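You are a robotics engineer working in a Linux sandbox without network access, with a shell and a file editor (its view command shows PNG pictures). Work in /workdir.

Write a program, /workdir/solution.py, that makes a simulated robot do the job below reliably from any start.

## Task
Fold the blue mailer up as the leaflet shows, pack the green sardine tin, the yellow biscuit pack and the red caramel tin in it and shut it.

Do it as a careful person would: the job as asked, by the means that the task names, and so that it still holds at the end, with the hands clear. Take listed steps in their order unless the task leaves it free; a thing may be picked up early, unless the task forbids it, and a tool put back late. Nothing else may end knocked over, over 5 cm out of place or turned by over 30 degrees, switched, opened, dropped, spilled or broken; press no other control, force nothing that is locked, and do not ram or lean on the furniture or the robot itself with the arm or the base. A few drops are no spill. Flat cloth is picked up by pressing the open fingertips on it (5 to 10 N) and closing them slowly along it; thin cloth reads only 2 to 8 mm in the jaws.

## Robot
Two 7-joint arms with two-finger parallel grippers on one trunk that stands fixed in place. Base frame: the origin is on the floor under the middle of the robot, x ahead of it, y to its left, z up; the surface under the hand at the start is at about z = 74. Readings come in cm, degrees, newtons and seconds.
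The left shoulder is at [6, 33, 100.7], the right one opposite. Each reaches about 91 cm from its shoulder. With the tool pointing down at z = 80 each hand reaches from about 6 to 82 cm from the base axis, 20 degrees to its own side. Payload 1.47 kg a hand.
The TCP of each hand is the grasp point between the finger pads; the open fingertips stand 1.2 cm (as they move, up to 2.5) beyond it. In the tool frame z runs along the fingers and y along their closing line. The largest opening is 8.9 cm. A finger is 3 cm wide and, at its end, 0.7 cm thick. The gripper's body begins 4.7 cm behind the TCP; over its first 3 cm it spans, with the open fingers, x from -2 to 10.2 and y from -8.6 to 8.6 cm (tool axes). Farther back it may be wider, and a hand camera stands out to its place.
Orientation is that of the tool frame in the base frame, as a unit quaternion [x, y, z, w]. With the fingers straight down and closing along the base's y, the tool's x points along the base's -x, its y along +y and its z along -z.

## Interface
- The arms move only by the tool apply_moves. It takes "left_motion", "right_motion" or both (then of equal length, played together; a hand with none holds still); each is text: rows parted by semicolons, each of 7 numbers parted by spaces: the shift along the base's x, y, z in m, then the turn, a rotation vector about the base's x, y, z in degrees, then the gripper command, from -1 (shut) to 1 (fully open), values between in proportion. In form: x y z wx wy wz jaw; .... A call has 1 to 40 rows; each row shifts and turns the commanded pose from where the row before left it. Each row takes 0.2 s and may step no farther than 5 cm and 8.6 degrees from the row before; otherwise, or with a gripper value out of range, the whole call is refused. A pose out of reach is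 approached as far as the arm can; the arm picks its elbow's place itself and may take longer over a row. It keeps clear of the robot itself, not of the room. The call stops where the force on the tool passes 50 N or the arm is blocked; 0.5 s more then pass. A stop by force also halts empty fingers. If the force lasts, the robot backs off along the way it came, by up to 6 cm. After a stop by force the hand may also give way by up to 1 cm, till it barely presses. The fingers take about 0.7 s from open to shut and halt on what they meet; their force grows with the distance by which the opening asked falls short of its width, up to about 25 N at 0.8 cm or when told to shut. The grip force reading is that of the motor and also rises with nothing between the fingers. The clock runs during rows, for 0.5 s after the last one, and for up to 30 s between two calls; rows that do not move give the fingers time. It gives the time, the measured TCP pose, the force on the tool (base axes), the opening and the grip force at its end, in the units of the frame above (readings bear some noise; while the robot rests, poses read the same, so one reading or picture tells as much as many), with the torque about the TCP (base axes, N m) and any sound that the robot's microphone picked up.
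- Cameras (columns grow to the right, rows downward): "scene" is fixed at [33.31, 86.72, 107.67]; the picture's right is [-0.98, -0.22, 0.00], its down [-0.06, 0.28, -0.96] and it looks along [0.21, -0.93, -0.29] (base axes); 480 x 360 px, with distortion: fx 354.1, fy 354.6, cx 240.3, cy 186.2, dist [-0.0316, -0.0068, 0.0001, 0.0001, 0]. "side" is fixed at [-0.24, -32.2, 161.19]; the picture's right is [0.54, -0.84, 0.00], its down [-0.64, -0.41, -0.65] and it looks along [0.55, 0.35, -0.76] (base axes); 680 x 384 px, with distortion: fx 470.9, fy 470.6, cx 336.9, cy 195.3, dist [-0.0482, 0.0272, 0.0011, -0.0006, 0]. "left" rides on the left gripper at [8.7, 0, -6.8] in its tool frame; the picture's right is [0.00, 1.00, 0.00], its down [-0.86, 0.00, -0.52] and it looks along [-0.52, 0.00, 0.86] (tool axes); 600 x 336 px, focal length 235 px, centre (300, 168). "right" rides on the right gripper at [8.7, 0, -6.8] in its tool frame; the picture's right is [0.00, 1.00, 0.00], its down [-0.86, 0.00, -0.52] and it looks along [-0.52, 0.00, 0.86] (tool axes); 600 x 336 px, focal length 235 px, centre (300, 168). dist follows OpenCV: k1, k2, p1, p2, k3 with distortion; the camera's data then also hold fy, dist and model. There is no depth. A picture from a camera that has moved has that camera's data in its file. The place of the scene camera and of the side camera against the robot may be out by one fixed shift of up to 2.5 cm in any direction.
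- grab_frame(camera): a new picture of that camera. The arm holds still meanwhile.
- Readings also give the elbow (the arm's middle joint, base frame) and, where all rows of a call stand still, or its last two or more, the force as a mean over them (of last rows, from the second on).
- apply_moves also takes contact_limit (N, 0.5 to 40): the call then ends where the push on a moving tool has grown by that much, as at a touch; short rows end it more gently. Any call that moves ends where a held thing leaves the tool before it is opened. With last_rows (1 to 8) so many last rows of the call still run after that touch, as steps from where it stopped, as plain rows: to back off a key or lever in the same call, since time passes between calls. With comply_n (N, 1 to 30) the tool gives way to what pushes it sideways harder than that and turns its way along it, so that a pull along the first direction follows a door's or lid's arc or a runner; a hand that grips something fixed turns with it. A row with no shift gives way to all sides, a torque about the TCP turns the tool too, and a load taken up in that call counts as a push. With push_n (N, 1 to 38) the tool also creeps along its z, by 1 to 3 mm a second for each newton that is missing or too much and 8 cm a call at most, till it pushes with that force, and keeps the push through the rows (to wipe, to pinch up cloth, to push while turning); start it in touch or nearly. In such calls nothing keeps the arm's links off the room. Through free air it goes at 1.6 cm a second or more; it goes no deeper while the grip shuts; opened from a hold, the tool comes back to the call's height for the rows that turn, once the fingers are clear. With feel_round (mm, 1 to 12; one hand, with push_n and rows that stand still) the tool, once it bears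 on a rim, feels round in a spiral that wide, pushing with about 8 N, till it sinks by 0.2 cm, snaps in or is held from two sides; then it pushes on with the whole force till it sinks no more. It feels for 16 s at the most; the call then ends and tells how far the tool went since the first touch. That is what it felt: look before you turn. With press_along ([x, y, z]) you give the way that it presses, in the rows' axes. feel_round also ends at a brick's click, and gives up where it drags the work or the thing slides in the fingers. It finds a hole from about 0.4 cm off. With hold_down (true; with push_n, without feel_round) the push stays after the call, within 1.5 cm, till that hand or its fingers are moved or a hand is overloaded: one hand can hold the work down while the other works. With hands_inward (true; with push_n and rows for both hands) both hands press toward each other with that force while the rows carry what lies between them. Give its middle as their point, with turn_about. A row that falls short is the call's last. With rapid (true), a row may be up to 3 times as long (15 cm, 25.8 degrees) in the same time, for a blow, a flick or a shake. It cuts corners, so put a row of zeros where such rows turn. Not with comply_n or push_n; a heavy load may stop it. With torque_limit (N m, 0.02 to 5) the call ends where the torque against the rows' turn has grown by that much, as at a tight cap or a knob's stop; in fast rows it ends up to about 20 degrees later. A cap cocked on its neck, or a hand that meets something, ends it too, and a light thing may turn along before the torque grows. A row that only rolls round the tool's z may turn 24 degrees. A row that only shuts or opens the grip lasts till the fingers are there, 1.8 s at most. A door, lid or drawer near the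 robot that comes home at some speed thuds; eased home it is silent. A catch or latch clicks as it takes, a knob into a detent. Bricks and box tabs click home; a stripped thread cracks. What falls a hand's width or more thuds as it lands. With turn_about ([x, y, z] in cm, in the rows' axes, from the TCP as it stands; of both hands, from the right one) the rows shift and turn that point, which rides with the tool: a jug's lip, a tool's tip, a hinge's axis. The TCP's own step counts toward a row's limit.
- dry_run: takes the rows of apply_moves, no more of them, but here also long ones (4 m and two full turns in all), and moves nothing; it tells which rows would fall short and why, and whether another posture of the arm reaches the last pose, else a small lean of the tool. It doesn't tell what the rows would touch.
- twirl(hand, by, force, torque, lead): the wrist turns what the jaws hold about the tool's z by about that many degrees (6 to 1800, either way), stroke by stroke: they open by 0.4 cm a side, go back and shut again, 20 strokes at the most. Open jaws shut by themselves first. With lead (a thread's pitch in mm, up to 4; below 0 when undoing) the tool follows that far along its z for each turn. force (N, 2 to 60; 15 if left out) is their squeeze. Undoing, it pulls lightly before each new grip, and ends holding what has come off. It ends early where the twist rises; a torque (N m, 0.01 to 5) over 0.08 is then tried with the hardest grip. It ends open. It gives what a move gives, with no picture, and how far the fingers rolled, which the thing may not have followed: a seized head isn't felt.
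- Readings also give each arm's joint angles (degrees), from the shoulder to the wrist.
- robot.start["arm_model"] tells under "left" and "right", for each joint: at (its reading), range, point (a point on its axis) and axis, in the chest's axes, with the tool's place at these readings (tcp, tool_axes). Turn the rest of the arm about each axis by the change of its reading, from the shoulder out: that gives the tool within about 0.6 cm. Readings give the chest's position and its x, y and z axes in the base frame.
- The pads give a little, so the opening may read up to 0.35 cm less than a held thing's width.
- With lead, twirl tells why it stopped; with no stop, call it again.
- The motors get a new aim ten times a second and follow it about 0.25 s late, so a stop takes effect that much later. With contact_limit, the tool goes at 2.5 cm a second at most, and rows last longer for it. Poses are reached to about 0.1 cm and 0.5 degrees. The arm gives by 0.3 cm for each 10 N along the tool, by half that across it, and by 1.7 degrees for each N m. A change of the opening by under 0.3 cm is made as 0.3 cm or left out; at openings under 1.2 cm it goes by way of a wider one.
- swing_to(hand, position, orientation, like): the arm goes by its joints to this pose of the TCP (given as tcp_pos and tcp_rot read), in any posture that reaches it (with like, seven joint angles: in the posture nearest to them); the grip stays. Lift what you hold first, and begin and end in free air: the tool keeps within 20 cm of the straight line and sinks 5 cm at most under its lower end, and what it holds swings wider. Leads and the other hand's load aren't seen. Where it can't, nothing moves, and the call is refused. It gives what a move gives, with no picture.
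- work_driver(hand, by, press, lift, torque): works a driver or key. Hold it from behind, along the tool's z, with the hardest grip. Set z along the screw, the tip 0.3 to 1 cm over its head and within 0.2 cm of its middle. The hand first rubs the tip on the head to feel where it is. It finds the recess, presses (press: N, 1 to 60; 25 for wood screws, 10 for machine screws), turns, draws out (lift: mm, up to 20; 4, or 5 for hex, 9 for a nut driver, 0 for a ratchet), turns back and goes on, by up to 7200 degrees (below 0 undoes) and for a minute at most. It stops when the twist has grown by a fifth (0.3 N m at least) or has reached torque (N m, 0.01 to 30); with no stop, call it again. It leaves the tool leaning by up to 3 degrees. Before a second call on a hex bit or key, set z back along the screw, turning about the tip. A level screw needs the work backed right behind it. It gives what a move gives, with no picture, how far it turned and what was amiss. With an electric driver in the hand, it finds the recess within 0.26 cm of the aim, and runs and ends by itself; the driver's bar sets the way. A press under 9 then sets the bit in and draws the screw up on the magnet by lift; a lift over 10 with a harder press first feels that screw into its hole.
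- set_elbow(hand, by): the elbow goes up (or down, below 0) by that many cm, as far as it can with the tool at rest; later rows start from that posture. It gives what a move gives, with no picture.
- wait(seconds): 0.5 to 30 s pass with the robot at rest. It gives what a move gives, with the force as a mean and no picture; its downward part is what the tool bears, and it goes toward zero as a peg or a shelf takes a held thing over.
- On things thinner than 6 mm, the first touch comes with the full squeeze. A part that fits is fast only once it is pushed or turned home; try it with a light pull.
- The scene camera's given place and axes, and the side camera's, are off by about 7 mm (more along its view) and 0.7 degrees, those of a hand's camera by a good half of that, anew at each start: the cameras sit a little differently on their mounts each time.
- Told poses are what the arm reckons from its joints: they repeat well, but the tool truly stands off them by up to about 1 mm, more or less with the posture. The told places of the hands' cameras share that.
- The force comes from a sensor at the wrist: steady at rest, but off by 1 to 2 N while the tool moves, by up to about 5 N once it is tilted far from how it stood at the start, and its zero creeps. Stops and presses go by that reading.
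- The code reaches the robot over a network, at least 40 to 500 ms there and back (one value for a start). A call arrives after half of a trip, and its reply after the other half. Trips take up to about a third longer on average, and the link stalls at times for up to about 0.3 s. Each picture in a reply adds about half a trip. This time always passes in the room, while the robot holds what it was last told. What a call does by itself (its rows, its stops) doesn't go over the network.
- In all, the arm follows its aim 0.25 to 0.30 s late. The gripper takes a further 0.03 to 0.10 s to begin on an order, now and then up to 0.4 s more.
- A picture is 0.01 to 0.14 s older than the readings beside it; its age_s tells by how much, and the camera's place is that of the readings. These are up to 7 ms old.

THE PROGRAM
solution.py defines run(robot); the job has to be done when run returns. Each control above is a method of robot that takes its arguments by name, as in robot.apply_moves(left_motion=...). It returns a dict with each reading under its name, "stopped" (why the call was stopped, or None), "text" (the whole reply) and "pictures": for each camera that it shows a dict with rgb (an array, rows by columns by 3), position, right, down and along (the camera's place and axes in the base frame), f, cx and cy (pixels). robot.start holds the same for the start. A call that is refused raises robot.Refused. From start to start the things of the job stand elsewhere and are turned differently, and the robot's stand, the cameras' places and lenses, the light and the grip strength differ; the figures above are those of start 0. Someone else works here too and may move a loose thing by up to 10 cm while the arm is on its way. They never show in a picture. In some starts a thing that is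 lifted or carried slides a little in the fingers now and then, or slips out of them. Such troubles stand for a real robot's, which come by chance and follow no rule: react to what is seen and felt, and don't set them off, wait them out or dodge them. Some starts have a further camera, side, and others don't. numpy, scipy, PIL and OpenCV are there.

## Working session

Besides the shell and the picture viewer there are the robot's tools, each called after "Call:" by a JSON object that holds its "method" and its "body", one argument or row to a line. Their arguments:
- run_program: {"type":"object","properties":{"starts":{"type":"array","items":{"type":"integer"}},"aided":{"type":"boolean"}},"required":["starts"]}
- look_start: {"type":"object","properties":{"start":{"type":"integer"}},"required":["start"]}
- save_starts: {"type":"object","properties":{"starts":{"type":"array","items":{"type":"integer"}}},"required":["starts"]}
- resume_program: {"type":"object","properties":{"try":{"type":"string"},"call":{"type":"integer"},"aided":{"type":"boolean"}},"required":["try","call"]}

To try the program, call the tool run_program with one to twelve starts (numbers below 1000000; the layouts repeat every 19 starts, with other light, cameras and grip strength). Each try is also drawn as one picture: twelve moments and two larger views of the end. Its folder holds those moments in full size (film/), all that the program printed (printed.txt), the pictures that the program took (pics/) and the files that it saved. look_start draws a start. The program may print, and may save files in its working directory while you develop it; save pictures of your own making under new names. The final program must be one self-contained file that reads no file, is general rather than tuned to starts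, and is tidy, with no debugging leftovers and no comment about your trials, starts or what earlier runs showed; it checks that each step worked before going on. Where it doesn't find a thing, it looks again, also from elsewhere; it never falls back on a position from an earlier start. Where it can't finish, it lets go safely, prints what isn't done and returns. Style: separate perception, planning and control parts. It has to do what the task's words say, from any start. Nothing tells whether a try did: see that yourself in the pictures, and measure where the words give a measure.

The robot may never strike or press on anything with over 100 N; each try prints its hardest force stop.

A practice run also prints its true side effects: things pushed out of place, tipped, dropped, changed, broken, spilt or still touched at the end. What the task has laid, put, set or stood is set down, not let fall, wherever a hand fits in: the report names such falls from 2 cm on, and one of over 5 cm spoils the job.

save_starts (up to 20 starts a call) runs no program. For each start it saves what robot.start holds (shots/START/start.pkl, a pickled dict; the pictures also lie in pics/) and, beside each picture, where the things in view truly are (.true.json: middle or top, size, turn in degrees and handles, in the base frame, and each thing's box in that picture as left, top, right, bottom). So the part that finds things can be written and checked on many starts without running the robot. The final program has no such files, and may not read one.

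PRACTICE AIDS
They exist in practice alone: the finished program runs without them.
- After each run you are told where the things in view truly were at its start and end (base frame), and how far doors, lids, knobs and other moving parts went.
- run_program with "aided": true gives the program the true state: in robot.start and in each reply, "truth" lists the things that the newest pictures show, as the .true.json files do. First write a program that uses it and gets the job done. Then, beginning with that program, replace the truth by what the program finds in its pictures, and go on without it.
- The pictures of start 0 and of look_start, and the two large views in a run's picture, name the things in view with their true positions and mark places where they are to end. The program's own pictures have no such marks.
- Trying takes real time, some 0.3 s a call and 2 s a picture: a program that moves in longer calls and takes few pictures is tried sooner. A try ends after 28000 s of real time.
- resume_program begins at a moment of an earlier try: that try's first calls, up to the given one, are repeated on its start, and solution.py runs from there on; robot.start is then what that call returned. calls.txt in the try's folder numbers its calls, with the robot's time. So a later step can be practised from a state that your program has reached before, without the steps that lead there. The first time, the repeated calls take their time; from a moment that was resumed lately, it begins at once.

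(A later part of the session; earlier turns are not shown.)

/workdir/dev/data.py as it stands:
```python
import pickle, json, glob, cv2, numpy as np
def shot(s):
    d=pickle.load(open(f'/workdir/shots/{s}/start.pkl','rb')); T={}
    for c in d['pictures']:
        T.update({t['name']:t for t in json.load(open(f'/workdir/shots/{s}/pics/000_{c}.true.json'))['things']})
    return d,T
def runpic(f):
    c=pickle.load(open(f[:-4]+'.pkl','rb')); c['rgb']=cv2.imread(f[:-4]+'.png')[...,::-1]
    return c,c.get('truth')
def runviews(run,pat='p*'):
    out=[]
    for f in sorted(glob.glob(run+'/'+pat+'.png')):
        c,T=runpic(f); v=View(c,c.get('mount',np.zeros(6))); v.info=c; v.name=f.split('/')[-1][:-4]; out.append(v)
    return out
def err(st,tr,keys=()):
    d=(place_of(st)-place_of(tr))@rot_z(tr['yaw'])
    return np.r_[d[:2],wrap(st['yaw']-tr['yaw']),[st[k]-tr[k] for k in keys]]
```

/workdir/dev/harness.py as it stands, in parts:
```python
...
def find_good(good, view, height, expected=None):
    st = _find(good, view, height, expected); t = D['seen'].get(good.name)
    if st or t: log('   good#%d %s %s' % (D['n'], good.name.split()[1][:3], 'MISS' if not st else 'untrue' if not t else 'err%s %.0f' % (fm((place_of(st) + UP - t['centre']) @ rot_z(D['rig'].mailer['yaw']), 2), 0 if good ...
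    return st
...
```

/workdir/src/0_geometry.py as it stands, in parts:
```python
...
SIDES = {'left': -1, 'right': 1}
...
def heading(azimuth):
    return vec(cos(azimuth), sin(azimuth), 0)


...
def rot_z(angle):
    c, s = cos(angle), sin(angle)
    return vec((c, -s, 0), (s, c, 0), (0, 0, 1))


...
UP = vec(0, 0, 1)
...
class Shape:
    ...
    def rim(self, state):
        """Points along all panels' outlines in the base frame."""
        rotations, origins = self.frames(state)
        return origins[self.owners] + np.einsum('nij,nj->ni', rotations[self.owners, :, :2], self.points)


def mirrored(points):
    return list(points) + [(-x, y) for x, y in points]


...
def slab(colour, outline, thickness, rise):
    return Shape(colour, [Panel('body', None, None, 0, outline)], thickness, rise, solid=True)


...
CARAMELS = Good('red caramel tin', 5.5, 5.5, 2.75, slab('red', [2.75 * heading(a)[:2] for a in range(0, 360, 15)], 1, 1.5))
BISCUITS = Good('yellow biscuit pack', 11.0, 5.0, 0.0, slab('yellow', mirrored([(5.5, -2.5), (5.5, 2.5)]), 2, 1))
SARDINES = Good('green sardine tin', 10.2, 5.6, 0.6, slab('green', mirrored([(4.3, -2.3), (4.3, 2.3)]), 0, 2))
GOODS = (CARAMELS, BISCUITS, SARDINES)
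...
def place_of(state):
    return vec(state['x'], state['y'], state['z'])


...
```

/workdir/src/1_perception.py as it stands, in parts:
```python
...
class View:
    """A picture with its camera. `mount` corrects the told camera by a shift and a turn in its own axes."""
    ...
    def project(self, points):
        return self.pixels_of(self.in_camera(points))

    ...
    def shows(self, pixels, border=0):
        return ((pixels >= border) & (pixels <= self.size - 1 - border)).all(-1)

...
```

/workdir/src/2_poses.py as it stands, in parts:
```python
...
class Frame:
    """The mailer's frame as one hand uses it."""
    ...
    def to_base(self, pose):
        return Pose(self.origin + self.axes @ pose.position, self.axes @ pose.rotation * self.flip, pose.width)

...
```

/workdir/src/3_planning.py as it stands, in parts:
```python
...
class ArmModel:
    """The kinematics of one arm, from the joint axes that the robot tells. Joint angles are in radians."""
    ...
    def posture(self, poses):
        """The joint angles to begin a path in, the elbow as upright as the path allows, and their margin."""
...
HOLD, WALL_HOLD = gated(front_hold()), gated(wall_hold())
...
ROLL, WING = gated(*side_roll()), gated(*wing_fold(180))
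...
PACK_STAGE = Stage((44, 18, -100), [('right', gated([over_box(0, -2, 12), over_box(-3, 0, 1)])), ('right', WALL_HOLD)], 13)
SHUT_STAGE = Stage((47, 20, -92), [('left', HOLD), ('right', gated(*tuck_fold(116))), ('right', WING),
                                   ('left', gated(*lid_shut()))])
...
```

Call:
{"method": "resume_program", "body": {
  "try": "061_start0",
  "call": 215,
  "aided": true
}}

```text
start 0: the program ran to its end; ended at 875 s after 183 calls; force stops 0; side effects: none; picture: runs/065_start0/film.png
truly, at the start (base frame, cm): blue mailer middle [38.5, 15.3, 74.1], turned -113.0 degrees; green sardine tin middle [56.5, -39.9, 76.0], turned 23.0 degrees; blue mailer inside top [38.9, 15.2, 74.3], turned -113.0 degrees; yellow biscuit pack middle [52.7, -31.2, 76.0], turned 23.0 degrees; red caramel tin middle [49.1, -22.6, 76.0], turned 23.0 degrees; blue mailer left lid wing middle [62.5, 18.6, 74.1], turned to 0.0 degrees (shut 90.0, open 0.0); blue mailer left back ear middle [53.3, 23.6, 74.1], turned to 0.0 degrees (shut 90.0, open 0.0); blue mailer lid middle [57.4, 7.1, 74.1], turned to 0.0 degrees (shut 90.0, open 0.0); blue mailer back wall middle [48.1, 11.2, 74.1], turned to -0.0 degrees (shut 90.0, open 0.0); blue mailer left outer wall middle [44.3, 28.7, 74.1], turned to 0.0 degrees (shut 90.0, open 0.0); goods board middle [52.6, -30.7, 74.5], turned 23.0 degrees; blue mailer tuck flap middle [66.5, 3.2, 74.1], turned to -0.0 degrees (shut 90.0, open 0.0); blue mailer left wall top middle [45.9, 32.5, 74.1], turned to 0.0 degrees (shut 90.0, open 0.0); blue mailer left inner wall middle [47.5, 36.2, 74.1], turned to 0.0 degrees (shut 90.0, open 0.0); blue mailer right lid wing middle [52.5, -4.4, 74.1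], turned to 0.0 degrees (shut 90.0, open 0.0); blue mailer right back ear middle [42.5, -1.1, 74.1], turned to 0.0 degrees (shut 90.0, open 0.0)
truly, at the end (base frame, cm): blue mailer middle [47.1, 20.1, 74.1], turned -92.0 degrees; green sardine tin middle [48.2, 19.6, 75.3], turned 176.0 degrees; yellow biscuit pack middle [47.5, 26.2, 75.3], turned 179.0 degrees; red caramel tin middle [44.1, 14.3, 75.3], turned 43.0 degrees; goods board middle [52.6, -30.7, 74.5], turned 23.0 degrees; blue mailer right wall top middle [46.8, 9.6, 81.7], turned to 88.2 degrees (shut 90.0, open 0.0); blue mailer left wall top middle [47.4, 30.6, 81.7], turned to 79.6 degrees (shut 90.0, open 0.0); blue mailer left front ear middle [43.7, 30.7, 77.8], turned to 89.6 degrees (shut 90.0, open 0.0); blue mailer right outer wall middle [46.8, 9.2, 77.9], turned to 89.6 degrees (shut 90.0, open 0.0); blue mailer left outer wall middle [47.4, 30.9, 77.9], turned to 89.7 degrees (shut 90.0, open 0.0); blue mailer right inner wall middle [46.8, 10.0, 78.0], turned to 91.2 degrees (shut 90.0, open 0.0); blue mailer left lid wing middle [47.4, 29.8, 78.7], turned to 89.2 degrees (shut 90.0, open 0.0); blue mailer left inner wall middle [47.4, 30.2, 78.1], turned to 99.8 degrees (shut 90.0, open 0.0); blue mailer left back ear middle [50.9, 30.5, 77.7], turned to 89.6 degrees (shut 90.0, open 0.0)
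truly, parts that move: blue mailer left lid wing turns from 90 (shut) to 0 (open) degrees: 0 at the start, -0.7 to 172 on the way, 89.2 at the end; blue mailer left back ear turns from 90 (shut) to 0 (open) degrees: 0 at the start, 0 to 90.1 on the way, 89.6 at the end; blue mailer lid turns from 90 (shut) to 0 (open) degrees: 0 at the start, -5.6 to 90.2 on the way, 90.2 at the end; blue mailer back wall turns from 90 (shut) to 0 (open) degrees: -0 at the start, -0 to 91 on the way, 91 at the end; blue mailer left outer wall turns from 90 (shut) to 0 (open) degrees: 0 at the start, 0 to 90.4 on the way, 89.7 at the end; blue mailer tuck flap turns from 90 (shut) to 0 (open) degrees: -0 at the start, -0.1 to 114 on the way, 89.5 at the end; blue mailer left wall top turns from 90 (shut) to 0 (open) degrees: 0 at the start, 0 to 80.8 on the way, 79.6 at the end; blue mailer left inner wall turns from 90 (shut) to 0 (open) degrees: 0 at the start, 0 to 136.4 on the way, 99.8 at the end
```

```bash
cd /workdir; ls runs | tail -3; ./L 065 "" 170
```

```text
062_start0
063_start0
065_start0
==== lock_left_side at #215 t=520 real=2
#216 lock_left_side:1578 r:(10.5,-2.6,4.2) f(-0,0,0) w0.95 l:f(-1,-1,15) | lfe=85 lbe=80 lo=23 lt=3 li=18 rfe=90 rbe=90 ro=90 rt=90 ri=91 box(44.3,30.2,74.2) y-99 t0 
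#217 lock_left_side:1579 r:(10.5,-2.6,4.1) f(4,-1,9) w0.95 l:f(-0,-1,15) | 
#218 lock_left_side:1580 l:(10.7,-.0,10.5) f(-0,-0,0) w6.49 r:f(3,-2,9) | F=90 !! stopped in row 3 (left hand): the held thing left the tool
#219 lock_left_side:1580 l:(11.0,.5,13.0) f(0,-0,0) w6.49 r:f(2,-1,8) | 
#220 lock_left_side:1580 l:(26.1,-10.0,22.1) f(-0,0,0) w6.49 r:f(2,-1,8) | B=88 
#221 look:1318 l:(22.0,-8.0,25.3) f(0,0,-0) q[-31,-16,0,126,0,70,125] r:f(2,-0,8) | 
 fit#222 accept:1307 share 0.87 n194 err(.03,.17) 0.0 lfe 79/85 rt 80/90 ri 101/91 (0.1s)
#223 lock_side:1541 l:(26.1,-10.0,22.5) f(0,0,-0) q[-6,2,-38,111,13,84,122] r:f(1,-0,8) | 
#224 lock_side:1541 l:(28.0,-.0,4.5) f(0,-0,0) w0.00 r:f(0,-0,7) | 
#225 lock_side:1542 l:(11.7,-.1,11.7) f(0,0,1) r:f(1,-0,7) | lfe=90 lbe=89 lo=88 lt=11 li=32 
#226 lock_side:1543 l:(10.1,-.1,4.4) f(-4,-1,4) w2.07 r:f(-0,0,6) | lo=90 lt=21 li=136 box(44.4,30.5,74.1) y-99 t0 
#228 lock_side:1550 l:(10.3,.1,2.9) f(0,1,0) w1.67 r:f(-1,0,8) | lt=43 li=127 !! stopped in row 5 (left hand): the held thing left the tool
#229 lock_side:1550 l:(10.3,.2,1.7) f(-2,0,4) w1.60 r:f(-1,1,8) | lt=47 
#230 lock_side:1551 l:(10.6,.1,1.6) f(3,2,3) w1.09 r:f(-0,0,8) | lt=56 li=122 
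#231 lock_side:1552 l:(10.7,.2,1.1) f(0,-0,5) w0.92 r:f(-1,1,8) | lt=60 li=120 
#232 lock_side:1552 l:(10.7,.2,.9) f(-1,-2,10) w0.92 r:f(-1,1,8) | 
#233 lock_side:1552 l:(10.7,.2,.9) f(-1,-3,15) w0.92 r:f(-1,1,8) | lt=61 
#234 lock_side:1552 l:(10.7,.2,.7) f(-1,-2,18) w0.92 r:f(-1,1,8) | lt=74 li=106 
#235 lock_side:1552 l:(10.7,.2,.7) f(-0,-2,22) w0.92 r:f(-1,1,7) | lt=81 li=100 !! heard: click, click
#236 lock_side:1558 l:(10.4,-.0,1.5) f(-0,-0,-0) w4.01 r:f(-0,0,8) | 
#237 lock_left_side:1583 l:(10.5,-.0,13.0) f(0,-0,0) w4.01 r:f(-0,0,8) | 
#238 lock_left_side:1583 l:(26.0,-10.0,22.0) f(0,0,0) w4.01 r:f(0,1,8) | 
#239 look:1318 l:(22.0,-8.0,24.8) f(0,0,0) q[-28,-16,-3,126,-1,70,126] r:f(-0,1,8) | 
 fit#240 accept:1307 share 0.77 n146 err(.04,.21) -0.1 rt 80/90 ri 101/91 (0.1s)
==== fold_left_wing at #240 t=563 real=91
#241 fold_wing:1588 l:(26.0,-10.0,22.0) f(0,-0,0) q[-32,-4,-9,117,7,76,127] r:f(1,-0,8) | 
#242 fold_wing:1588 l:(14.9,11.1,13.4) f(-0,0,0) w0.00 r:f(0,-1,8) | 
#243 fold_wing:1589 l:(4.6,5.4,13.4) f(1,-1,0) w0.00 r:f(1,-1,7) | L=-5 lw=172 
#244 fold_wing:1590 r:f(1,0,8) | 
#245 fold_wing:1591 l:(20.0,5.8,19.4) f(-0,0,0) w0.00 r:f(-0,0,8) | L=-2 lw=97 
#246 fold_wing:1592 l:(26.0,-10.1,22.0) f(-0,0,0) w0.00 r:f(0,0,8) | 
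#247 fold_left_wing:1597 l:(30.1,-11.6,24.8) f(-0,-0,0) q[-35,-9,-6,119,-1,70,49] r:f(0,0,8) | 
#248 carry:1417 l:(30.1,-11.6,24.8) f(-0,0,0) q[-35,-9,-6,119,-1,70,49] r:f(0,1,8) | 
#249 carry:1418 r:(22.6,-1.7,4.0) f(-3,-1,8) w0.95 | box(43.8,18.3,74.2) y-100 t1 
#250 let_go:1422 r:(10.4,-2.9,4.1) f(-0,0,-0) w4.05 | 
#251 let_go:1423 r:(10.7,-3.0,12.5) f(0,0,-0) w4.05 | 
#252 let_go:1423 r:(26.2,-10.0,21.5) f(-0,1,0) w4.05 | 
#253 look:1318 r:(22.0,-8.0,24.8) f(0,0,-0) q[49,-14,1,124,0,70,-136] | 
 fit#254 accept:1307 share 0.78 n141 err(.04,.15) -0.3 rt 80/88 ri 101/91 (0.1s)
==== pack_caramels at #254 t=594 real=150
#255 approach:1617 r:(22.1,-8.0,24.8) f(0,0,-0) w4.05 | 
#256 approach:1619 r:(39.2,12.1,11.0) f(0,0,-0) q[21,2,-8,131,0,47,-147] | 
#257 approach:1620 r:(39.2,12.1,12.0) f(-0,1,0) w8.53 | 
 good#258 car err(.11,.07,-.03) 0
#259 approach:1633 r:(39.3,12.2,4.3) f(-0,0,0) w7.72 | 
 good#260 car err(.14,.20,-.20) 0
#261 approach:1633 r:(39.3,12.3,4.1) f(0,0,-0) w7.72 | 
#262 pick:1640 r:(39.3,12.3,1.1) f(-0,0,1) w7.72 | !! stopped in row 12 (right hand): TOUCH
#263 pick:1644 r:(39.3,12.2,1.8) f(-0,0,-1) w5.44 | car(39.3,12.1,2.4) y124 t0 
#264 pick:1646 r:(39.3,12.3,5.9) f(-0,0,-1) w5.44 | car(39.3,12.1,6.4) y124 t0 
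#265 set_down:1661 r:(2.2,-2.5,10.9) f(0,1,-0) w5.44 | car(2.2,-2.7,11.4) y134 t0 
#266 set_down:1663 r:(2.3,-2.8,10.5) f(0,0,-1) w5.44 | car(2.3,-2.9,11.1) y134 t0 
 good#267 car err(.11,.20,-.20) 0
#268 set_down:1668 r:(2.3,-2.8,10.5) f(0,0,-0) w5.44 | 
#269 set_down:1669 r:(2.2,-2.9,3.8) f(-0,0,-1) w5.44 | car(2.2,-3.0,4.4) y134 t0 
#270 set_down:1670 r:(2.2,-2.8,.7) f(-0,0,-0) w5.44 | car(2.2,-3.0,1.3) y134 t0 !! stopped in row 12 (right hand): TOUCH
#271 set_down:1673 r:(2.2,-2.9,1.0) f(0,0,-0) w6.19 | 
#272 look_inside:1679 r:(2.3,-2.9,5.0) f(0,1,-1) w6.19 | 
#273 look_inside:1680 r:(.0,1.0,6.0) f(-0,0,-0) w0.00 | 
 fit#274 accept:1307 share 0.93 n62 err(.17,-.12) -0.1 rt 80/88 ri 101/91 (0.1s)
 good#274 car err(.20,.09,-.15) 0
 good#274 bis MISS
 good#274 sar MISS
#275 settle:1703 r:(-2.9,-2.7,3.8) f(-0,0,0) w0.00 | 
#276 settle:1704 r:(-2.8,-2.6,1.0) f(-0,-0,-0) w0.00 | 
#277 settle:1705 r:(2.5,-2.7,1.0) f(-0,0,-0) w0.00 | car(6.5,-2.8,1.3) y135 t0 
#278 settle:1706 r:(2.0,-2.8,1.0) f(-0,0,-0) w0.00 | 
#279 look_inside:1679 r:(2.1,-2.8,4.9) f(0,0,-0) w0.00 | 
#280 look_inside:1680 r:(.0,.9,6.1) f(-0,0,0) w0.00 | 
 fit#281 accept:1307 share 0.91 n53 err(.18,.01) 0.0 L 4/-1 rt 80/88 ri 101/91 (0.1s)
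 good#281 car err(.25,.13,-.11) 0
 good#281 bis MISS
 good#281 sar MISS
#282 settle:1697 r:(5.0,-2.9,3.7) f(0,1,-0) w0.00 | 
#283 settle:1698 r:(4.9,-2.9,2.3) f(-0,0,1) w0.00 | !! stopped in row 7 (right hand): TOUCH
#284 settle:1699 r:(4.3,-2.9,2.3) f(2,0,4) w0.00 | car(5.8,-2.8,1.3) y135 t0 
#285 look_inside:1679 r:(4.3,-2.9,4.9) f(-0,0,-0) w0.00 | 
#286 look_inside:1680 r:(.1,1.0,5.9) f(0,-0,0) w0.00 | 
 fit#287 accept:1307 share 0.89 n49 err(.15,.05) 0.0 L 4/-1 rt 79/88 ri 101/91 (0.1s)
 good#287 car err(.18,.16,-.16) 0
 good#287 bis MISS
 good#287 sar MISS
#288 pack:1721 r:(22.2,-4.0,10.7) f(0,0,-0) w0.00 | 
==== pack_biscuits at #288 t=648 real=217
#289 approach:1617 r:(22.2,-3.9,12.9) f(-0,0,-0) w0.00 | 
#290 approach:1619 r:(47.0,17.0,11.1) f(-0,0,-0) q[9,6,-7,125,1,48,-21] | 
#291 approach:1620 r:(46.9,17.0,12.0) f(0,0,-0) w8.09 | 
 good#292 bis err(.35,-.43,.27) 1
#293 approach:1633 r:(47.3,16.5,4.5) f(0,0,-0) w7.28 | 
 good#294 bis err(.37,-.53,.02) 0
#295 approach:1633 r:(47.4,16.4,4.4) f(0,-0,0) w7.28 | 
#296 pick:1640 r:(47.3,16.5,1.0) f(-0,0,0) w7.28 | !! stopped in row 13 (right hand): TOUCH
#297 pick:1644 r:(47.3,16.5,1.8) f(-0,0,-1) w4.90 | 
#298 pick:1646 r:(47.4,16.5,5.9) f(-0,0,-1) w4.90 | bis(47.1,17.0,6.4) y123 t0 
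#299 set_down:1661 r:(-1.8,-2.5,10.8) f(0,0,-0) w4.90 | bis(-1.8,-3.1,11.3) y91 t0 
#300 set_down:1663 r:(-1.7,.4,10.5) f(-0,-0,-0) w4.90 | bis(-1.7,-.3,11.0) y91 t0 
 good#301 bis err(.10,-.03,-.07) -0
#302 set_down:1668 r:(-1.8,1.1,10.5) f(-0,0,-0) w4.90 | bis(-1.8,.4,11.0) y91 t0 
#303 set_down:1669 r:(-1.8,1.1,3.8) f(0,-0,-1) w4.90 | bis(-1.8,.4,4.2) y91 t0 
#304 set_down:1670 r:(-1.8,1.0,.8) f(-0,0,0) w4.90 | bis(-1.8,.4,1.3) y91 t0 !! stopped in row 12 (right hand): TOUCH
#305 set_down:1673 r:(-1.8,1.0,1.0) f(-0,0,0) w5.71 | 
#306 look_inside:1679 r:(-1.8,1.0,5.0) f(0,-0,-0) w5.71 | lw=93 
#307 look_inside:1680 r:(.0,1.0,6.0) f(-0,-0,0) w0.00 | 
 fit#308 accept:1307 share 0.93 n55 err(.09,.01) -0.0 L 4/-2 rt 79/88 ri 101/91 (0.1s)
 good#308 car err(.25,.07,-.17) 0
 good#308 bis err(.07,.23,.15) 1
 good#308 sar MISS
#309 settle:1703 r:(2.3,.5,3.9) f(-0,0,0) w0.00 | 
#310 settle:1704 r:(2.3,.5,.9) f(-0,-0,-0) w0.00 | 
#311 settle:1705 r:(-3.0,.4,1.0) f(0,0,0) w0.00 | bis(-6.9,.3,1.3) y91 t0 
#312 settle:1706 r:(-2.6,.4,1.0) f(0,-0,0) w0.00 | 
#313 look_inside:1679 r:(-2.5,.4,4.9) f(-0,0,-0) w0.00 | 
#314 look_inside:1680 r:(-.1,1.0,6.0) f(-0,0,0) w0.00 | 
 fit#315 accept:1307 share 0.91 n53 err(.13,-.01) -0.0 rt 79/88 ri 101/91 (0.1s)
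 good#315 car err(.24,.04,-.15) 0
 good#315 bis err(-.03,.21,-.20) -0
 good#315 sar MISS
#316 settle:1697 r:(-5.1,.5,3.7) f(0,0,0) w0.00 | lw=85 
#317 settle:1698 r:(-5.1,.5,2.4) f(0,0,1) w0.00 | !! stopped in row 7 (right hand): TOUCH
#318 settle:1699 r:(-4.4,.5,2.3) f(-2,0,4) w0.00 | bis(-6.4,.3,1.3) y91 t0 
#319 look_inside:1679 r:(-4.2,.5,4.9) f(-0,0,0) w0.00 | 
#320 look_inside:1680 r:(.0,1.0,5.9) f(-0,0,0) w0.00 | 
 fit#321 accept:1307 share 0.79 n45 err(.05,.01) -0.0 L 4/-1 lw 91/84 rt 79/88 ri 101/91 (0.1s)
 good#321 car err(.28,.04,-.16) 0
 good#321 bis err(-.43,.23,-.63) 0
 good#321 sar MISS
#322 settle:1697 r:(-4.9,.5,2.9) f(-0,-0,-0) w0.00 | 
#323 settle:1698 r:(-5.0,.5,2.4) f(0,0,1) w0.00 | !! stopped in row 5 (right hand): TOUCH
#324 settle:1699 r:(-4.5,.5,2.3) f(-2,0,4) w0.00 | bis(-6.0,.2,1.3) y91 t0 
#325 look_inside:1679 r:(-4.3,.5,4.9) f(-0,0,1) w0.00 | 
#326 look_inside:1680 r:(.1,1.1,5.8) f(-0,0,-0) w0.00 | 
 fit#327 accept:1307 share 0.88 n36 err(.03,.11) -0.1 L 4/-1 rt 79/88 ri 101/91 (0.1s)
 good#327 car err(.30,.06,-.16) 0
 good#327 bis err(-.39,.26,-.55) 0
 good#327 sar MISS
#328 settle:1697 r:(-4.9,.4,3.0) f(0,0,-0) w0.00 | 
#329 settle:1698 r:(-4.9,.4,2.4) f(0,0,1) w0.00 | !! stopped in row 5 (right hand): TOUCH
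#330 settle:1699 r:(-4.7,.4,2.3) f(-1,1,3) w0.00 | 
#331 look_inside:1679 r:(-4.5,.4,4.9) f(0,0,0) w0.00 | 
#332 look_inside:1680 r:(.0,1.1,5.9) f(-0,0,0) w0.00 | 
 fit#333 accept:1307 share 0.93 n37 err(.01,.29) -0.0 rt 79/88 ri 101/91 (0.1s)
 good#333 car err(.19,.03,-.14) 0
 good#333 bis err(-.33,.26,-.45) 0
 good#333 sar MISS
#334 pack:1721 r:(22.1,-3.9,10.7) f(-0,0,0) w0.00 | 
==== pack_sardines at #334 t=720 real=317
#335 approach:1617 r:(22.0,-3.9,12.9) f(-0,0,-0) w0.00 | 
#336 approach:1619 r:(54.8,22.7,10.9) f(0,1,-0) q[-7,14,-1,116,1,50,-31] | 
#337 approach:1620 r:(54.7,22.7,12.0) f(0,0,-0) w8.60 | 
 good#338 sar err(.10,-.14,-.18) 0
#339 approach:1633 r:(54.8,22.6,4.1) f(-1,1,-0) w7.79 | 
 good#340 sar err(.14,-.23,-.36) 0
#341 approach:1633 r:(54.9,22.5,3.9) f(-0,0,0) w7.79 | 
#342 pick:1640 r:(54.9,22.5,1.1) f(0,0,0) w7.79 | !! stopped in row 12 (right hand): TOUCH
#343 pick:1644 r:(54.9,22.5,1.8) f(-0,0,-1) w5.61 | sar(54.7,22.7,2.4) y124 t0 
#344 pick:1646 r:(54.9,22.5,5.8) f(-0,0,-1) w5.61 | sar(54.7,22.7,6.4) y124 t0 
#345 set_down:1661 r:(.5,-2.4,10.9) f(-0,0,-1) w5.61 | sar(.4,-2.6,11.5) y91 t0 
#346 set_down:1663 r:(.5,1.1,10.6) f(-0,0,-1) w5.61 | sar(.4,.9,11.2) y87 t0 
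 good#347 sar err(.16,.13,-.29) -0
#348 set_down:1668 r:(.4,1.1,10.6) f(-0,-0,-1) w5.61 | 
#349 set_down:1669 r:(.4,1.2,3.9) f(-0,-0,-1) w5.61 | sar(.4,.9,4.4) y88 t0 
#350 set_down:1670 r:(.4,1.2,1.5) f(-0,0,-0) w5.61 | box(44.2,18.2,74.1) y-101 t0 sar(.3,1.0,2.1) y88 t1 !! stopped in row 11 (right hand): TOUCH
#351 set_down:1673 r:(.4,1.1,1.8) f(-0,0,-0) w6.36 | sar(.4,1.0,1.3) y88 t0 
#352 look_inside:1679 r:(.4,1.1,5.0) f(0,0,-0) w6.36 | 
#353 look_inside:1680 r:(.1,.9,6.0) f(-0,0,-0) w0.00 | 
 fit#354 accept:1307 share 0.88 n42 err(-.01,.07) -0.1 rt 79/88 ri 101/91 (0.1s)
 good#354 car err(.28,.15,-.20) 0
 good#354 bis err(-.54,.30,-.80) -0
 good#354 sar err(.10,.11,-.40) 0
#355 pack:1721 r:(22.1,-4.0,10.8) f(-0,0,0) w0.00 | 
==== fold_lid_flaps at #355 t=757 real=380
#356 look:1318 r:(22.0,-8.0,24.8) f(-0,-0,0) q[49,-14,1,124,0,70,-135] | 
 fit#357 accept:1307 share 0.81 n160 err(.01,.09) 0.0 rt 79/88 ri 101/91 rw 7/-0 (0.1s)
#358 fold_lid_flaps:1749 r:(42.5,1.6,24.8) f(0,0,-0) q[14,-28,1,136,1,72,105] | 
#359 hold:1403 l:(26.1,-10.0,21.8) f(0,0,0) q[-16,-23,-4,137,-2,66,60] | 
#360 hold:1403 l:(6.5,-6.8,5.0) f(0,-0,0) w5.51 | 
#361 hold:1404 l:(6.6,-6.7,5.0) f(2,-1,3) w0.27 | bis(-6.1,.2,1.3) y91 t0 
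#362 carry:1417 r:(42.4,1.6,24.8) f(0,0,-0) q[14,-28,1,136,1,72,105] l:f(2,-1,3) | 
#363 carry:1418 l:(7.8,-5.2,5.0) f(-1,-1,2) w0.27 | box(47.0,20.0,74.1) y-92 t0 car(4.0,.4,1.3) y143 t0 bis(-8.4,1.6,1.3) y100 t0 sar(-2.0,3.5,1.3) y97 t0 
#364 hold:1406 l:(6.5,-6.6,5.0) f(1,-3,9) w0.27 | 
#365 look:1318 r:(22.0,-8.0,24.8) f(0,0,0) q[44,-5,1,115,0,70,-149] l:f(1,-3,9) | 
 fit#366 accept:1307 share 0.62 n126 err(-.02,.05) -0.3 rt 79/88 ri 101/91 (0.1s)
#367 fold_tuck:1739 r:(25.9,-10.0,22.1) f(-2,1,1) q[5,-3,-4,157,93,88,-4] l:f(1,-3,9) | 
#368 fold_tuck:1739 r:(6.0,6.9,24.6) f(-1,1,1) w4.49 l:f(0,-3,9) | 
#369 fold_tuck:1740 r:(5.9,5.8,24.5) f(-4,1,1) w1.50 l:f(1,-3,11) | L=2 T=7 
#370 fold_tuck:1741 r:(5.9,3.1,19.0) f(-3,-0,3) w1.36 l:f(0,-2,9) | T=114 rw=-15 !! stopped in row 13 (right hand): the held thing left the tool
#371 fold_tuck:1741 r:(5.9,3.2,19.0) f(-3,-1,5) w1.36 l:f(1,-4,12) | 
#372 fold_tuck:1742 r:(22.0,3.4,22.8) f(-2,1,1) w4.01 l:f(1,-3,9) | L=0 rw=-4 
#373 fold_tuck:1743 r:(26.0,-10.0,22.0) f(-2,1,1) w4.01 l:f(1,-4,12) | 
#374 fold_wing:1588 r:(26.0,-9.9,22.1) f(-0,0,0) q[37,-19,0,136,12,56,-146] l:f(1,-3,9) | 
#375 fold_wing:1588 r:(14.9,11.1,13.4) f(-0,1,1) w0.00 l:f(1,-3,10) | 
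#376 fold_wing:1589 r:(4.7,5.4,13.5) f(2,-2,2) w0.00 l:f(1,-1,10) | L=-6 T=64 rw=165 car(5.8,-2.6,1.3) y135 t0 
#377 fold_wing:1590 l:f(1,-1,9) | 
#378 fold_wing:1591 r:(20.0,5.8,19.4) f(0,-0,0) w0.00 l:f(1,-1,10) | L=-1 rw=93 
#379 fold_wing:1592 r:(26.0,-10.0,21.9) f(0,0,0) w0.00 l:f(1,-1,10) | 
#380 fold_lid_flaps:1753 r:(42.3,-7.4,24.8) f(0,0,-0) q[19,-27,0,135,0,72,109] l:f(1,-1,11) | 
#381 let_go:1422 l:(6.4,-6.8,4.3) f(0,0,0) w4.01 | 
#382 let_go:1423 l:(6.4,-6.7,12.6) f(0,0,0) w4.01 | T=61 
#383 let_go:1423 l:(25.9,-10.3,21.5) f(0,0,0) w4.01 | 
==== shut at #383 t=831 real=586
#384 shut:1758 l:(26.0,-10.0,22.1) f(0,0,0) q[54,-56,-56,134,-44,87,-165] | 
#385 shut:1758 l:(.0,-3.4,17.0) f(0,0,0) w0.00 | 
 fit#386 accept:1307 share 0.95 n122 err(-.01,.14) 0.0 T 60/61 lw 84/84 rt 79/88 ri 101/91 rw 92/93 (0.3s)
#387 shut:1760 l:(26.0,-10.0,22.0) f(-0,-0,0) w0.00 | 
#388 shut:1762 l:(26.0,-10.0,21.4) f(0,0,0) q[-16,-24,-6,139,-3,66,68] | 
#389 shut:1762 l:(-.1,8.1,24.2) f(-0,-0,1) w5.81 | 
#390 shut:1763 l:(-.0,-2.9,9.8) f(-1,1,3) w6.29 | B=91 L=63 T=107 lw=89 box(47.3,20.1,74.1) y-92 t0 bis(-6.1,.2,1.3) y91 t0 
#391 shut:1764 l:(-.0,-4.4,10.5) f(0,1,4) | L=65 T=104 
#392 shut:1765 l:(-.0,-5.0,7.6) f(0,-0,3) | L=90 T=90 
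#393 shut:1766 l:(.0,-5.0,18.0) f(0,0,-0) | 
#394 shut:1767 l:(.0,-5.0,18.0) f(0,0,-0) | 
#395 shut:1767 l:(26.0,-10.0,22.0) f(0,-0,0) | 
#396 look:1318 l:(22.0,-8.0,26.0) f(0,-0,0) q[-12,-25,-3,133,-2,71,149] | 
 fit#397 accept:1307 share 0.84 n170 err(.06,.19) 0.2 L 125/90 T 60/90 (0.1s)
#398 shut:1769 l:(41.8,-10.5,26.0) f(0,-0,0) q[-38,-9,-4,119,-1,70,48] | 
==== end at #398 t=875 real=643
```

View /workdir/runs/065_start0/film.png

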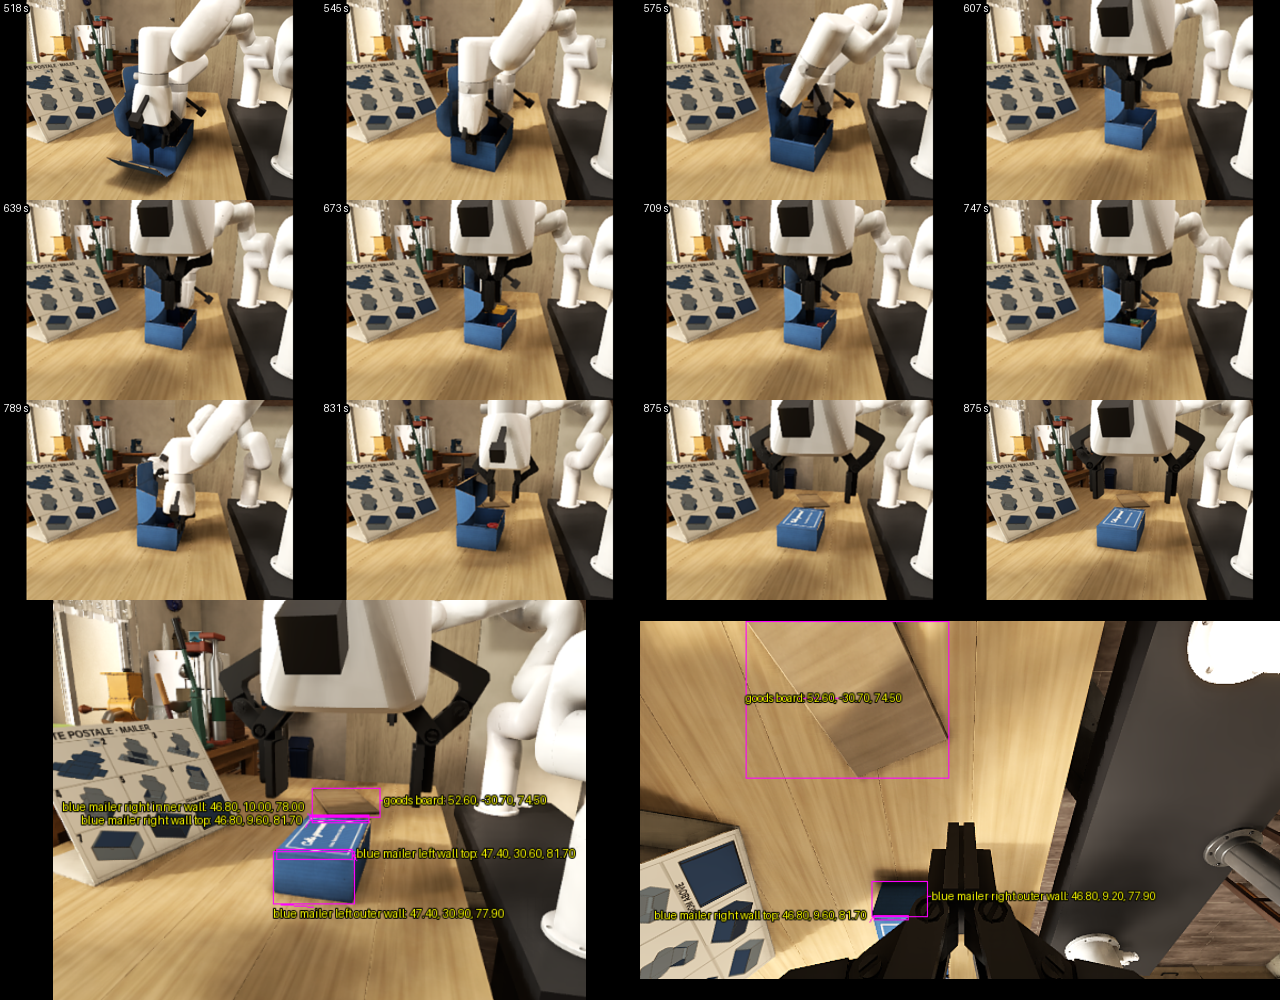

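```bash
cd /workdir; cat dev/show.py dev/env.py; python3 dev/show.py 065 1 2 292 294 321 354 386 397
```

```text
import sys,glob,cv2,numpy as np
# show.py run scale cols names...
import os
if os.path.exists('/workdir/pics/a.png'): os.remove('/workdir/pics/a.png')
run=sorted(glob.glob('/workdir/runs/*'))[-1] if sys.argv[1]=='-' else glob.glob('/workdir/runs/%03d_*'%int(sys.argv[1]))[0]
sc=float(sys.argv[2]); cols=int(sys.argv[3]); ims=[]
names=sys.argv[4:]
fs=[]
if not names: fs=sorted(glob.glob(run+'/p[0-9]*.png'))
for n in names:
    fs+=sorted(glob.glob(run+'/p%03d_*.png'%int(n))) if n.isdigit() else sorted(glob.glob(run+'/'+n))
for f in fs:
    im=cv2.imread(f); im=cv2.resize(im,None,fx=sc,fy=sc,interpolation=cv2.INTER_CUBIC if sc>1 else cv2.INTER_AREA)
    cv2.putText(im,f.split('/')[-1][:-4],(5,20),0,.6,(0,0,255),2); ims.append(im)
H=max(i.shape[0] for i in ims);W=max(i.shape[1] for i in ims)
ims=[cv2.copyMakeBorder(i,0,H-i.shape[0],0,W-i.shape[1],0) for i in ims]
while len(ims)%cols: ims.append(ims[0]*0)
cv2.imwrite('/workdir/pics/a.png',np.vstack([np.hstack(ims[i:i+cols]) for i in range(0,len(ims),cols)]))
import sys, glob, time
sys.path.insert(0,'/workdir/dev')
for _f in sorted(glob.glob('/workdir/src/*.py'))+['/workdir/dev/truth.py','/workdir/dev/data.py']:
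    exec(compile(open(_f).read(),_f,'exec'))
np.set_printoptions(precision=2,suppress=True,linewidth=200)
```

View /workdir/pics/a.png

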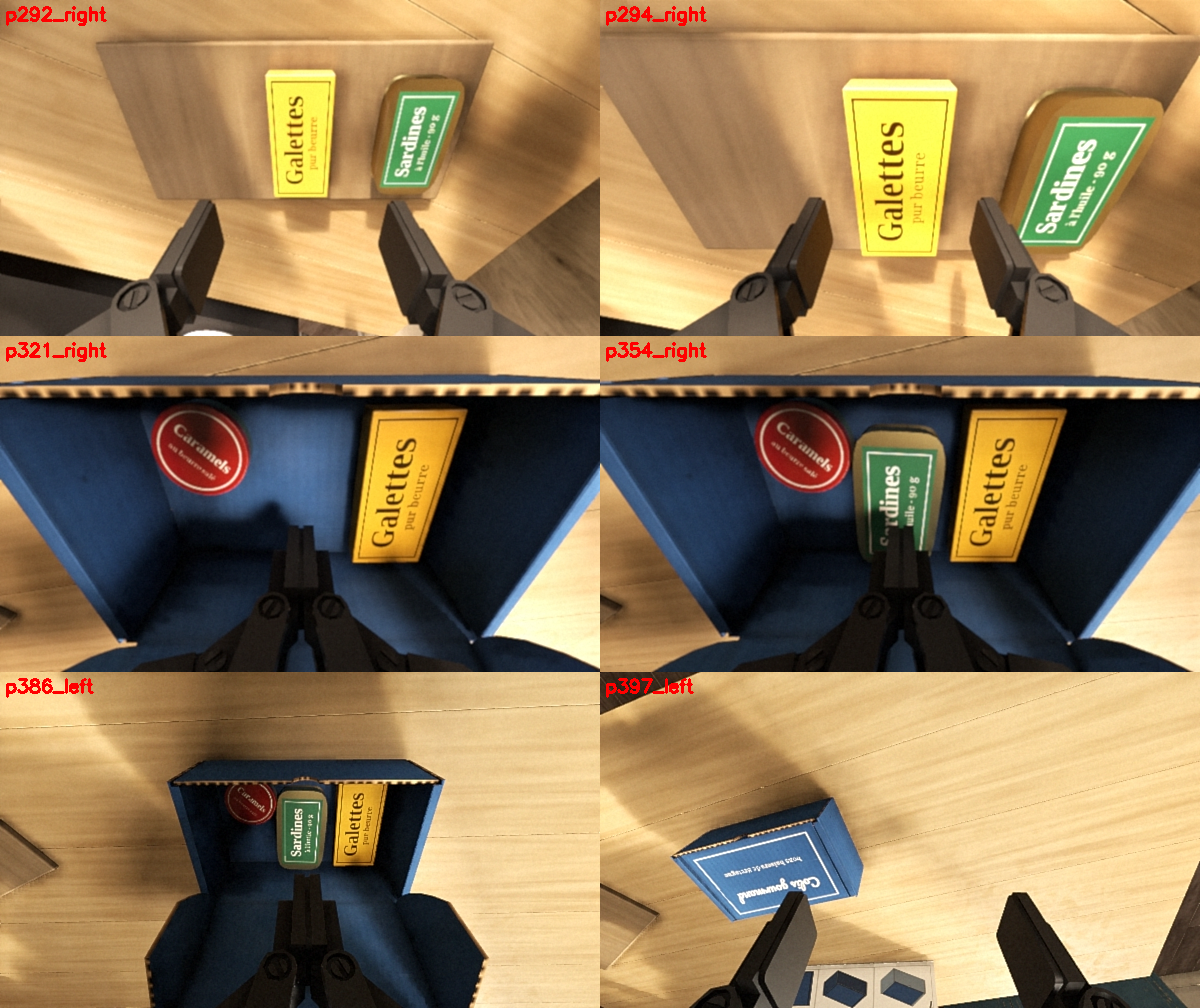

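```bash
cd /workdir; cat dev/data.py | head -40; cat > /tmp/t1.py <<'E'
exec(open('/workdir/dev/env.py').read())
import pickle
def load(run,n):
    f=glob.glob('/workdir/runs/%03d_*/p%03d_*.pkl'%(run,n))[0]; d=pickle.load(open(f,'rb')); d['rgb']=cv2.imread(f[:-3]+'png')[...,::-1]; return d,View(d,d['mount'])
tops={CARAMELS:slab('red',[2.75*heading(a)[:2] for a in range(0,360,15)],0,2),BISCUITS:slab('yellow',mirrored([(5.5,-2.5),(5.5,2.5)]),0,2),SARDINES:SARDINES.shape}
for n,h in ((258,75),(260,75),(292,75),(294,75),(274,74.3),(281,74.3),(308,74.3),(315,74.3),(321,74.3),(333,74.3),(354,74.3)):
    d,v=load(65,n)
    for g in GOODS[:2]:
        t=d['truth'][g.name]; out=''
        if abs(t['centre'][2]-1-h)>.3: continue
        for sh in (g.shape,tops[g]):
            st=find_good(g._replace(shape=sh),v,h)
            out+=' | '+(str(((place_of(st)+UP-t['centre'])@rot_z(d['mailer']['yaw'])).round(2)) if st else 'miss')
        print(n,g.name[:3],out)
st=pickle.load(open('/workdir/shots/19/start.pkl','rb'))
M={s:ArmModel(st,s) for s in SIDES}
for x,y,yaw in ((44,18,-100),(47,20,-92),(44,24,-100),(44,30,-101),(44,18,-90),(48,18,-100),(44,20,-108),(44,12,-100)):
    s=dict(x=x,y=y,z=74,yaw=yaw)
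    print((x,y,yaw),[round(M[sd].posture([Frame(s,sd).to_base(p) for p in path])[1]) for sd,path in [('left',WING),('right',WALL_HOLD),('right',HOLD)]+SHUT_STAGE.paths+PACK_STAGE.paths])
E
python3 /tmp/t1.py
```

```text
import pickle, json, glob, cv2, numpy as np
def shot(s):
    d=pickle.load(open(f'/workdir/shots/{s}/start.pkl','rb')); T={}
    for c in d['pictures']:
        T.update({t['name']:t for t in json.load(open(f'/workdir/shots/{s}/pics/000_{c}.true.json'))['things']})
    return d,T
def runpic(f):
    c=pickle.load(open(f[:-4]+'.pkl','rb')); c['rgb']=cv2.imread(f[:-4]+'.png')[...,::-1]
    return c,c.get('truth')
def runviews(run,pat='p*'):
    out=[]
    for f in sorted(glob.glob(run+'/'+pat+'.png')):
        c,T=runpic(f); v=View(c,c.get('mount',np.zeros(6))); v.info=c; v.name=f.split('/')[-1][:-4]; out.append(v)
    return out
def err(st,tr,keys=()):
    d=(place_of(st)-place_of(tr))@rot_z(tr['yaw'])
    return np.r_[d[:2],wrap(st['yaw']-tr['yaw']),[st[k]-tr[k] for k in keys]]
258 red  | [ 0.11  0.07 -0.03] | [ 0.05 -0.26  0.32]
258 yel  | [ 0.19  0.02 -0.16] | [-0.93 -0.85  0.08]
260 red  | [ 0.14  0.19 -0.19] | [ 0.09 -0.19  0.09]
260 yel  | [-0.28  6.03 -0.38] | miss
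292 yel  | [ 0.35 -0.43  0.27] | [ 0.27 -0.13  0.1 ]
294 yel  | [ 0.37 -0.53  0.01] | [ 0.13 -0.15 -0.05]
274 red  | [ 0.2   0.09 -0.15] | [ 0.17  0.01 -0.04]
281 red  | [ 0.25  0.13 -0.11] | [ 0.   -0.04  0.2 ]
308 red  | [ 0.25  0.07 -0.17] | [ 0.03 -0.12  0.15]
308 yel  | [0.08 0.23 0.15] | [ 0.1  -0.12  0.25]
315 red  | [ 0.24  0.04 -0.15] | [-0.02 -0.15  0.18]
315 yel  | [-0.03  0.21 -0.2 ] | [ 0.29 -0.17  0.15]
321 red  | [ 0.28  0.04 -0.16] | [ 0.03 -0.15  0.17]
321 yel  | [-0.43  0.23 -0.63] | [ 0.4  -0.27  0.48]
333 red  | [ 0.19  0.03 -0.14] | [-0.05 -0.14  0.16]
333 yel  | [-0.33  0.26 -0.45] | [ 0.35 -0.2   0.47]
354 red  | [ 0.28  0.15 -0.2 ] | [-0.03 -0.1   0.23]
354 yel  | [-0.54  0.3  -0.8 ] | [ 0.3  -0.21  0.41]
(44, 18, -100) [18, 45, 18, 25, 5, 31, 21, 29, 45]
(47, 20, -92) [13, 39, 29, 28, 24, 23, 25, 19, 39]
(44, 24, -100) [22, 44, 15, 24, 8, 36, 17, 10, 44]
(44, 30, -101) [28, 33, 12, 24, 14, 38, 15, -11, 33]
(44, 18, -90) [9, 37, 30, 23, 22, 20, 22, 30, 37]
(48, 18, -100) [20, 48, 22, 33, 13, 29, 28, 22, 48]
(44, 20, -108) [22, 48, 8, 26, -3, 36, 19, 24, 48]
(44, 12, -100) [10, 38, 22, 29, 6, 24, 27, 38, 38]
```

```bash
cd /workdir; cat dev/goods.py; ls shots | tr '\n' ' '; cat > /tmp/t2.py <<'E'
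exec(open('/workdir/dev/env.py').read())
import pickle
src=open('/workdir/src/1_perception.py').read()
tops={CARAMELS:slab('red',[2.75*heading(a)[:2] for a in range(0,360,15)],0,2),BISCUITS:slab('yellow',mirrored([(5.5,-2.5),(5.5,2.5)]),0,2),SARDINES:SARDINES.shape}
def load(run,n):
    f=glob.glob('/workdir/runs/%03d_*/p%03d_*.pkl'%(run,n))[0]; d=pickle.load(open(f,'rb')); d['rgb']=cv2.imread(f[:-3]+'png')[...,::-1]; return d,View(d,d['mount'])
for zs in (0.1,0.02):
  exec(src.replace('z=0.4','z=%g'%zs))
  for n,h in ((258,75),(260,75),(292,75),(294,75),(338,75),(340,75),(308,74.3),(315,74.3),(321,74.3),(354,74.3)):
    d,v=load(65,n); out=''
    for g in GOODS:
        t=d['truth'][g.name]
        if abs(t['centre'][2]-1-h)>.3: continue
        st=find_good(g._replace(shape=tops[g]),v,h)
        out+=' | '+g.name[:3]+(str(((place_of(st)+UP-t['centre'])@rot_z(d['mailer']['yaw'])).round(2)) if st else 'miss')
    print(zs,n,out)
  for sh in ('solid','top'):
    E={g:[] for g in GOODS}; miss={g:0 for g in GOODS}
    for s in sorted(map(int,__import__('os').listdir('/workdir/shots'))):
        d,T=shot(s); v=View(d['pictures']['right'])
        for g in GOODS:
            t=T.get(g.name)
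            if not t: continue
            tr=dict(x=t['centre'][0],y=t['centre'][1],z=75,yaw=t['yaw'])
            if not v.shows(v.project(g.shape.rim(tr)),3).all(): continue
            st=find_good(g._replace(shape=tops[g]) if sh=='top' else g,v,75)
            if st: E[g].append(np.linalg.norm((place_of(st)-place_of(tr))[:2]))
            else: miss[g]+=1
    print(sh,[(g.name[:3],len(E[g]),miss[g],np.round([np.mean(E[g]),np.max(E[g])],2).tolist()) for g in GOODS])
E
python3 /tmp/t2.py
```

```text
exec(open('/workdir/dev/env.py').read())
def gstate(t): return dict(x=t['centre'][0],y=t['centre'][1],z=t['centre'][2]-1,yaw=t['yaw'])
def cases():
    for s in range(39):
        d,T=shot(s)
        for c in ('right','left'):
            if c in d['pictures']:
                names=[t['name'] for t in json.load(open(f'/workdir/shots/{s}/pics/000_{c}.true.json'))['things']]
                yield f's{s}{c[0]}', View(d['pictures'][c]), T, names
def gerr(g,fit,t):
    st=fit; return '%5.2f %5.2f %5.2f %4.0f'%(st['x']-t['centre'][0],st['y']-t['centre'][1],st['z']+1-t['centre'][2],0 if g is CARAMELS else wrap(st['yaw']-t['yaw'],180))
def crop(g,v,st,half=60,scale=3):
    img=overlay(g.shape,st,v,scale); c=np.int32(v.project(place_of(st)[None]+2*UP)[0]*scale); h=half*scale
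    img=cv2.copyMakeBorder(img,h,h,h,h,0); c=np.clip(c,0,v.size.astype(int)*scale)
    a=img[c[1]:c[1]+2*h,c[0]:c[0]+2*h]
    m=cv2.resize(np.uint8(127+127*v.colour(g.shape.colour)[0]),None,fx=scale,fy=scale); m=cv2.copyMakeBorder(m,h,h,h,h,0)[c[1]:c[1]+2*h,c[0]:c[0]+2*h]
    return cv2.resize(np.vstack([a,cv2.cvtColor(m,cv2.COLOR_GRAY2BGR)]),(240,480),interpolation=cv2.INTER_AREA)
0 1 10 11 12 13 14 15 16 17 18 19 2 20 21 22 23 24 25 26 27 28 29 3 30 31 32 33 34 35 36 37 38 4 5 6 7 8 9 0.1 258  | red[ 0.07 -0.14  0.1 ] | yel[-0.9  -0.82  0.03] | gremiss
0.1 260  | red[ 0.11 -0.1   0.02] | yelmiss | gremiss
0.1 292  | yel[ 0.29 -0.14  0.03] | gre[ 0.13 -0.1  -0.03]
0.1 294  | yel[ 0.13 -0.14 -0.04] | gre[ 0.26 -0.06 -0.09]
0.1 338  | gre[ 0.08 -0.11 -0.02]
0.1 340  | gre[ 0.09 -0.16 -0.13]
0.1 308  | red[ 0.06 -0.09  0.07] | yel[ 0.08 -0.09  0.15]
0.1 315  | red[ 0.06 -0.1   0.07] | yel[ 0.27 -0.16  0.1 ]
0.1 321  | red[ 0.1  -0.1   0.07] | yel[ 0.31 -0.24  0.3 ]
0.1 354  | red[ 0.08 -0.03  0.07] | yel[ 0.25 -0.18  0.28] | gre[ 0.1   0.03 -0.16]
solid [('red', 36, 0, [0.47, 1.01]), ('yel', 35, 0, [0.49, 1.01]), ('gre', 28, 0, [0.79, 9.19])]
top [('red', 36, 0, [0.62, 1.45]), ('yel', 35, 0, [0.69, 1.42]), ('gre', 28, 0, [0.79, 9.19])]
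0.02 258  | red[ 0.08 -0.13  0.  ] | yel[-0.89 -0.81  0.  ] | gremiss
0.02 260  | red[ 0.11 -0.08  0.  ] | yelmiss | gremiss
0.02 292  | yel[ 0.29 -0.15  0.  ] | gre[ 0.11 -0.1  -0.  ]
0.02 294  | yel[ 0.12 -0.13 -0.01] | gre[ 0.18 -0.08 -0.  ]
0.02 338  | gre[ 0.07 -0.11 -0.  ]
0.02 340  | gre[ 0.04 -0.13 -0.  ]
0.02 308  | red[ 0.1  -0.07  0.01] | yel[ 0.07 -0.09  0.01]
0.02 315  | red[ 0.1  -0.07  0.  ] | yel[ 0.23 -0.1   0.01]
0.02 321  | red[ 0.14 -0.08  0.01] | yel[ 0.26 -0.18  0.01]
0.02 354  | red[0.12 0.   0.  ] | yel[ 0.12 -0.12  0.01] | gre[ 0.09 -0.02 -0.01]
solid [('red', 36, 0, [0.47, 1.01]), ('yel', 35, 0, [0.49, 1.01]), ('gre', 28, 0, [0.46, 0.99])]
top [('red', 36, 0, [0.61, 1.45]), ('yel', 35, 0, [0.69, 1.41]), ('gre', 28, 0, [0.46, 0.99])]
```

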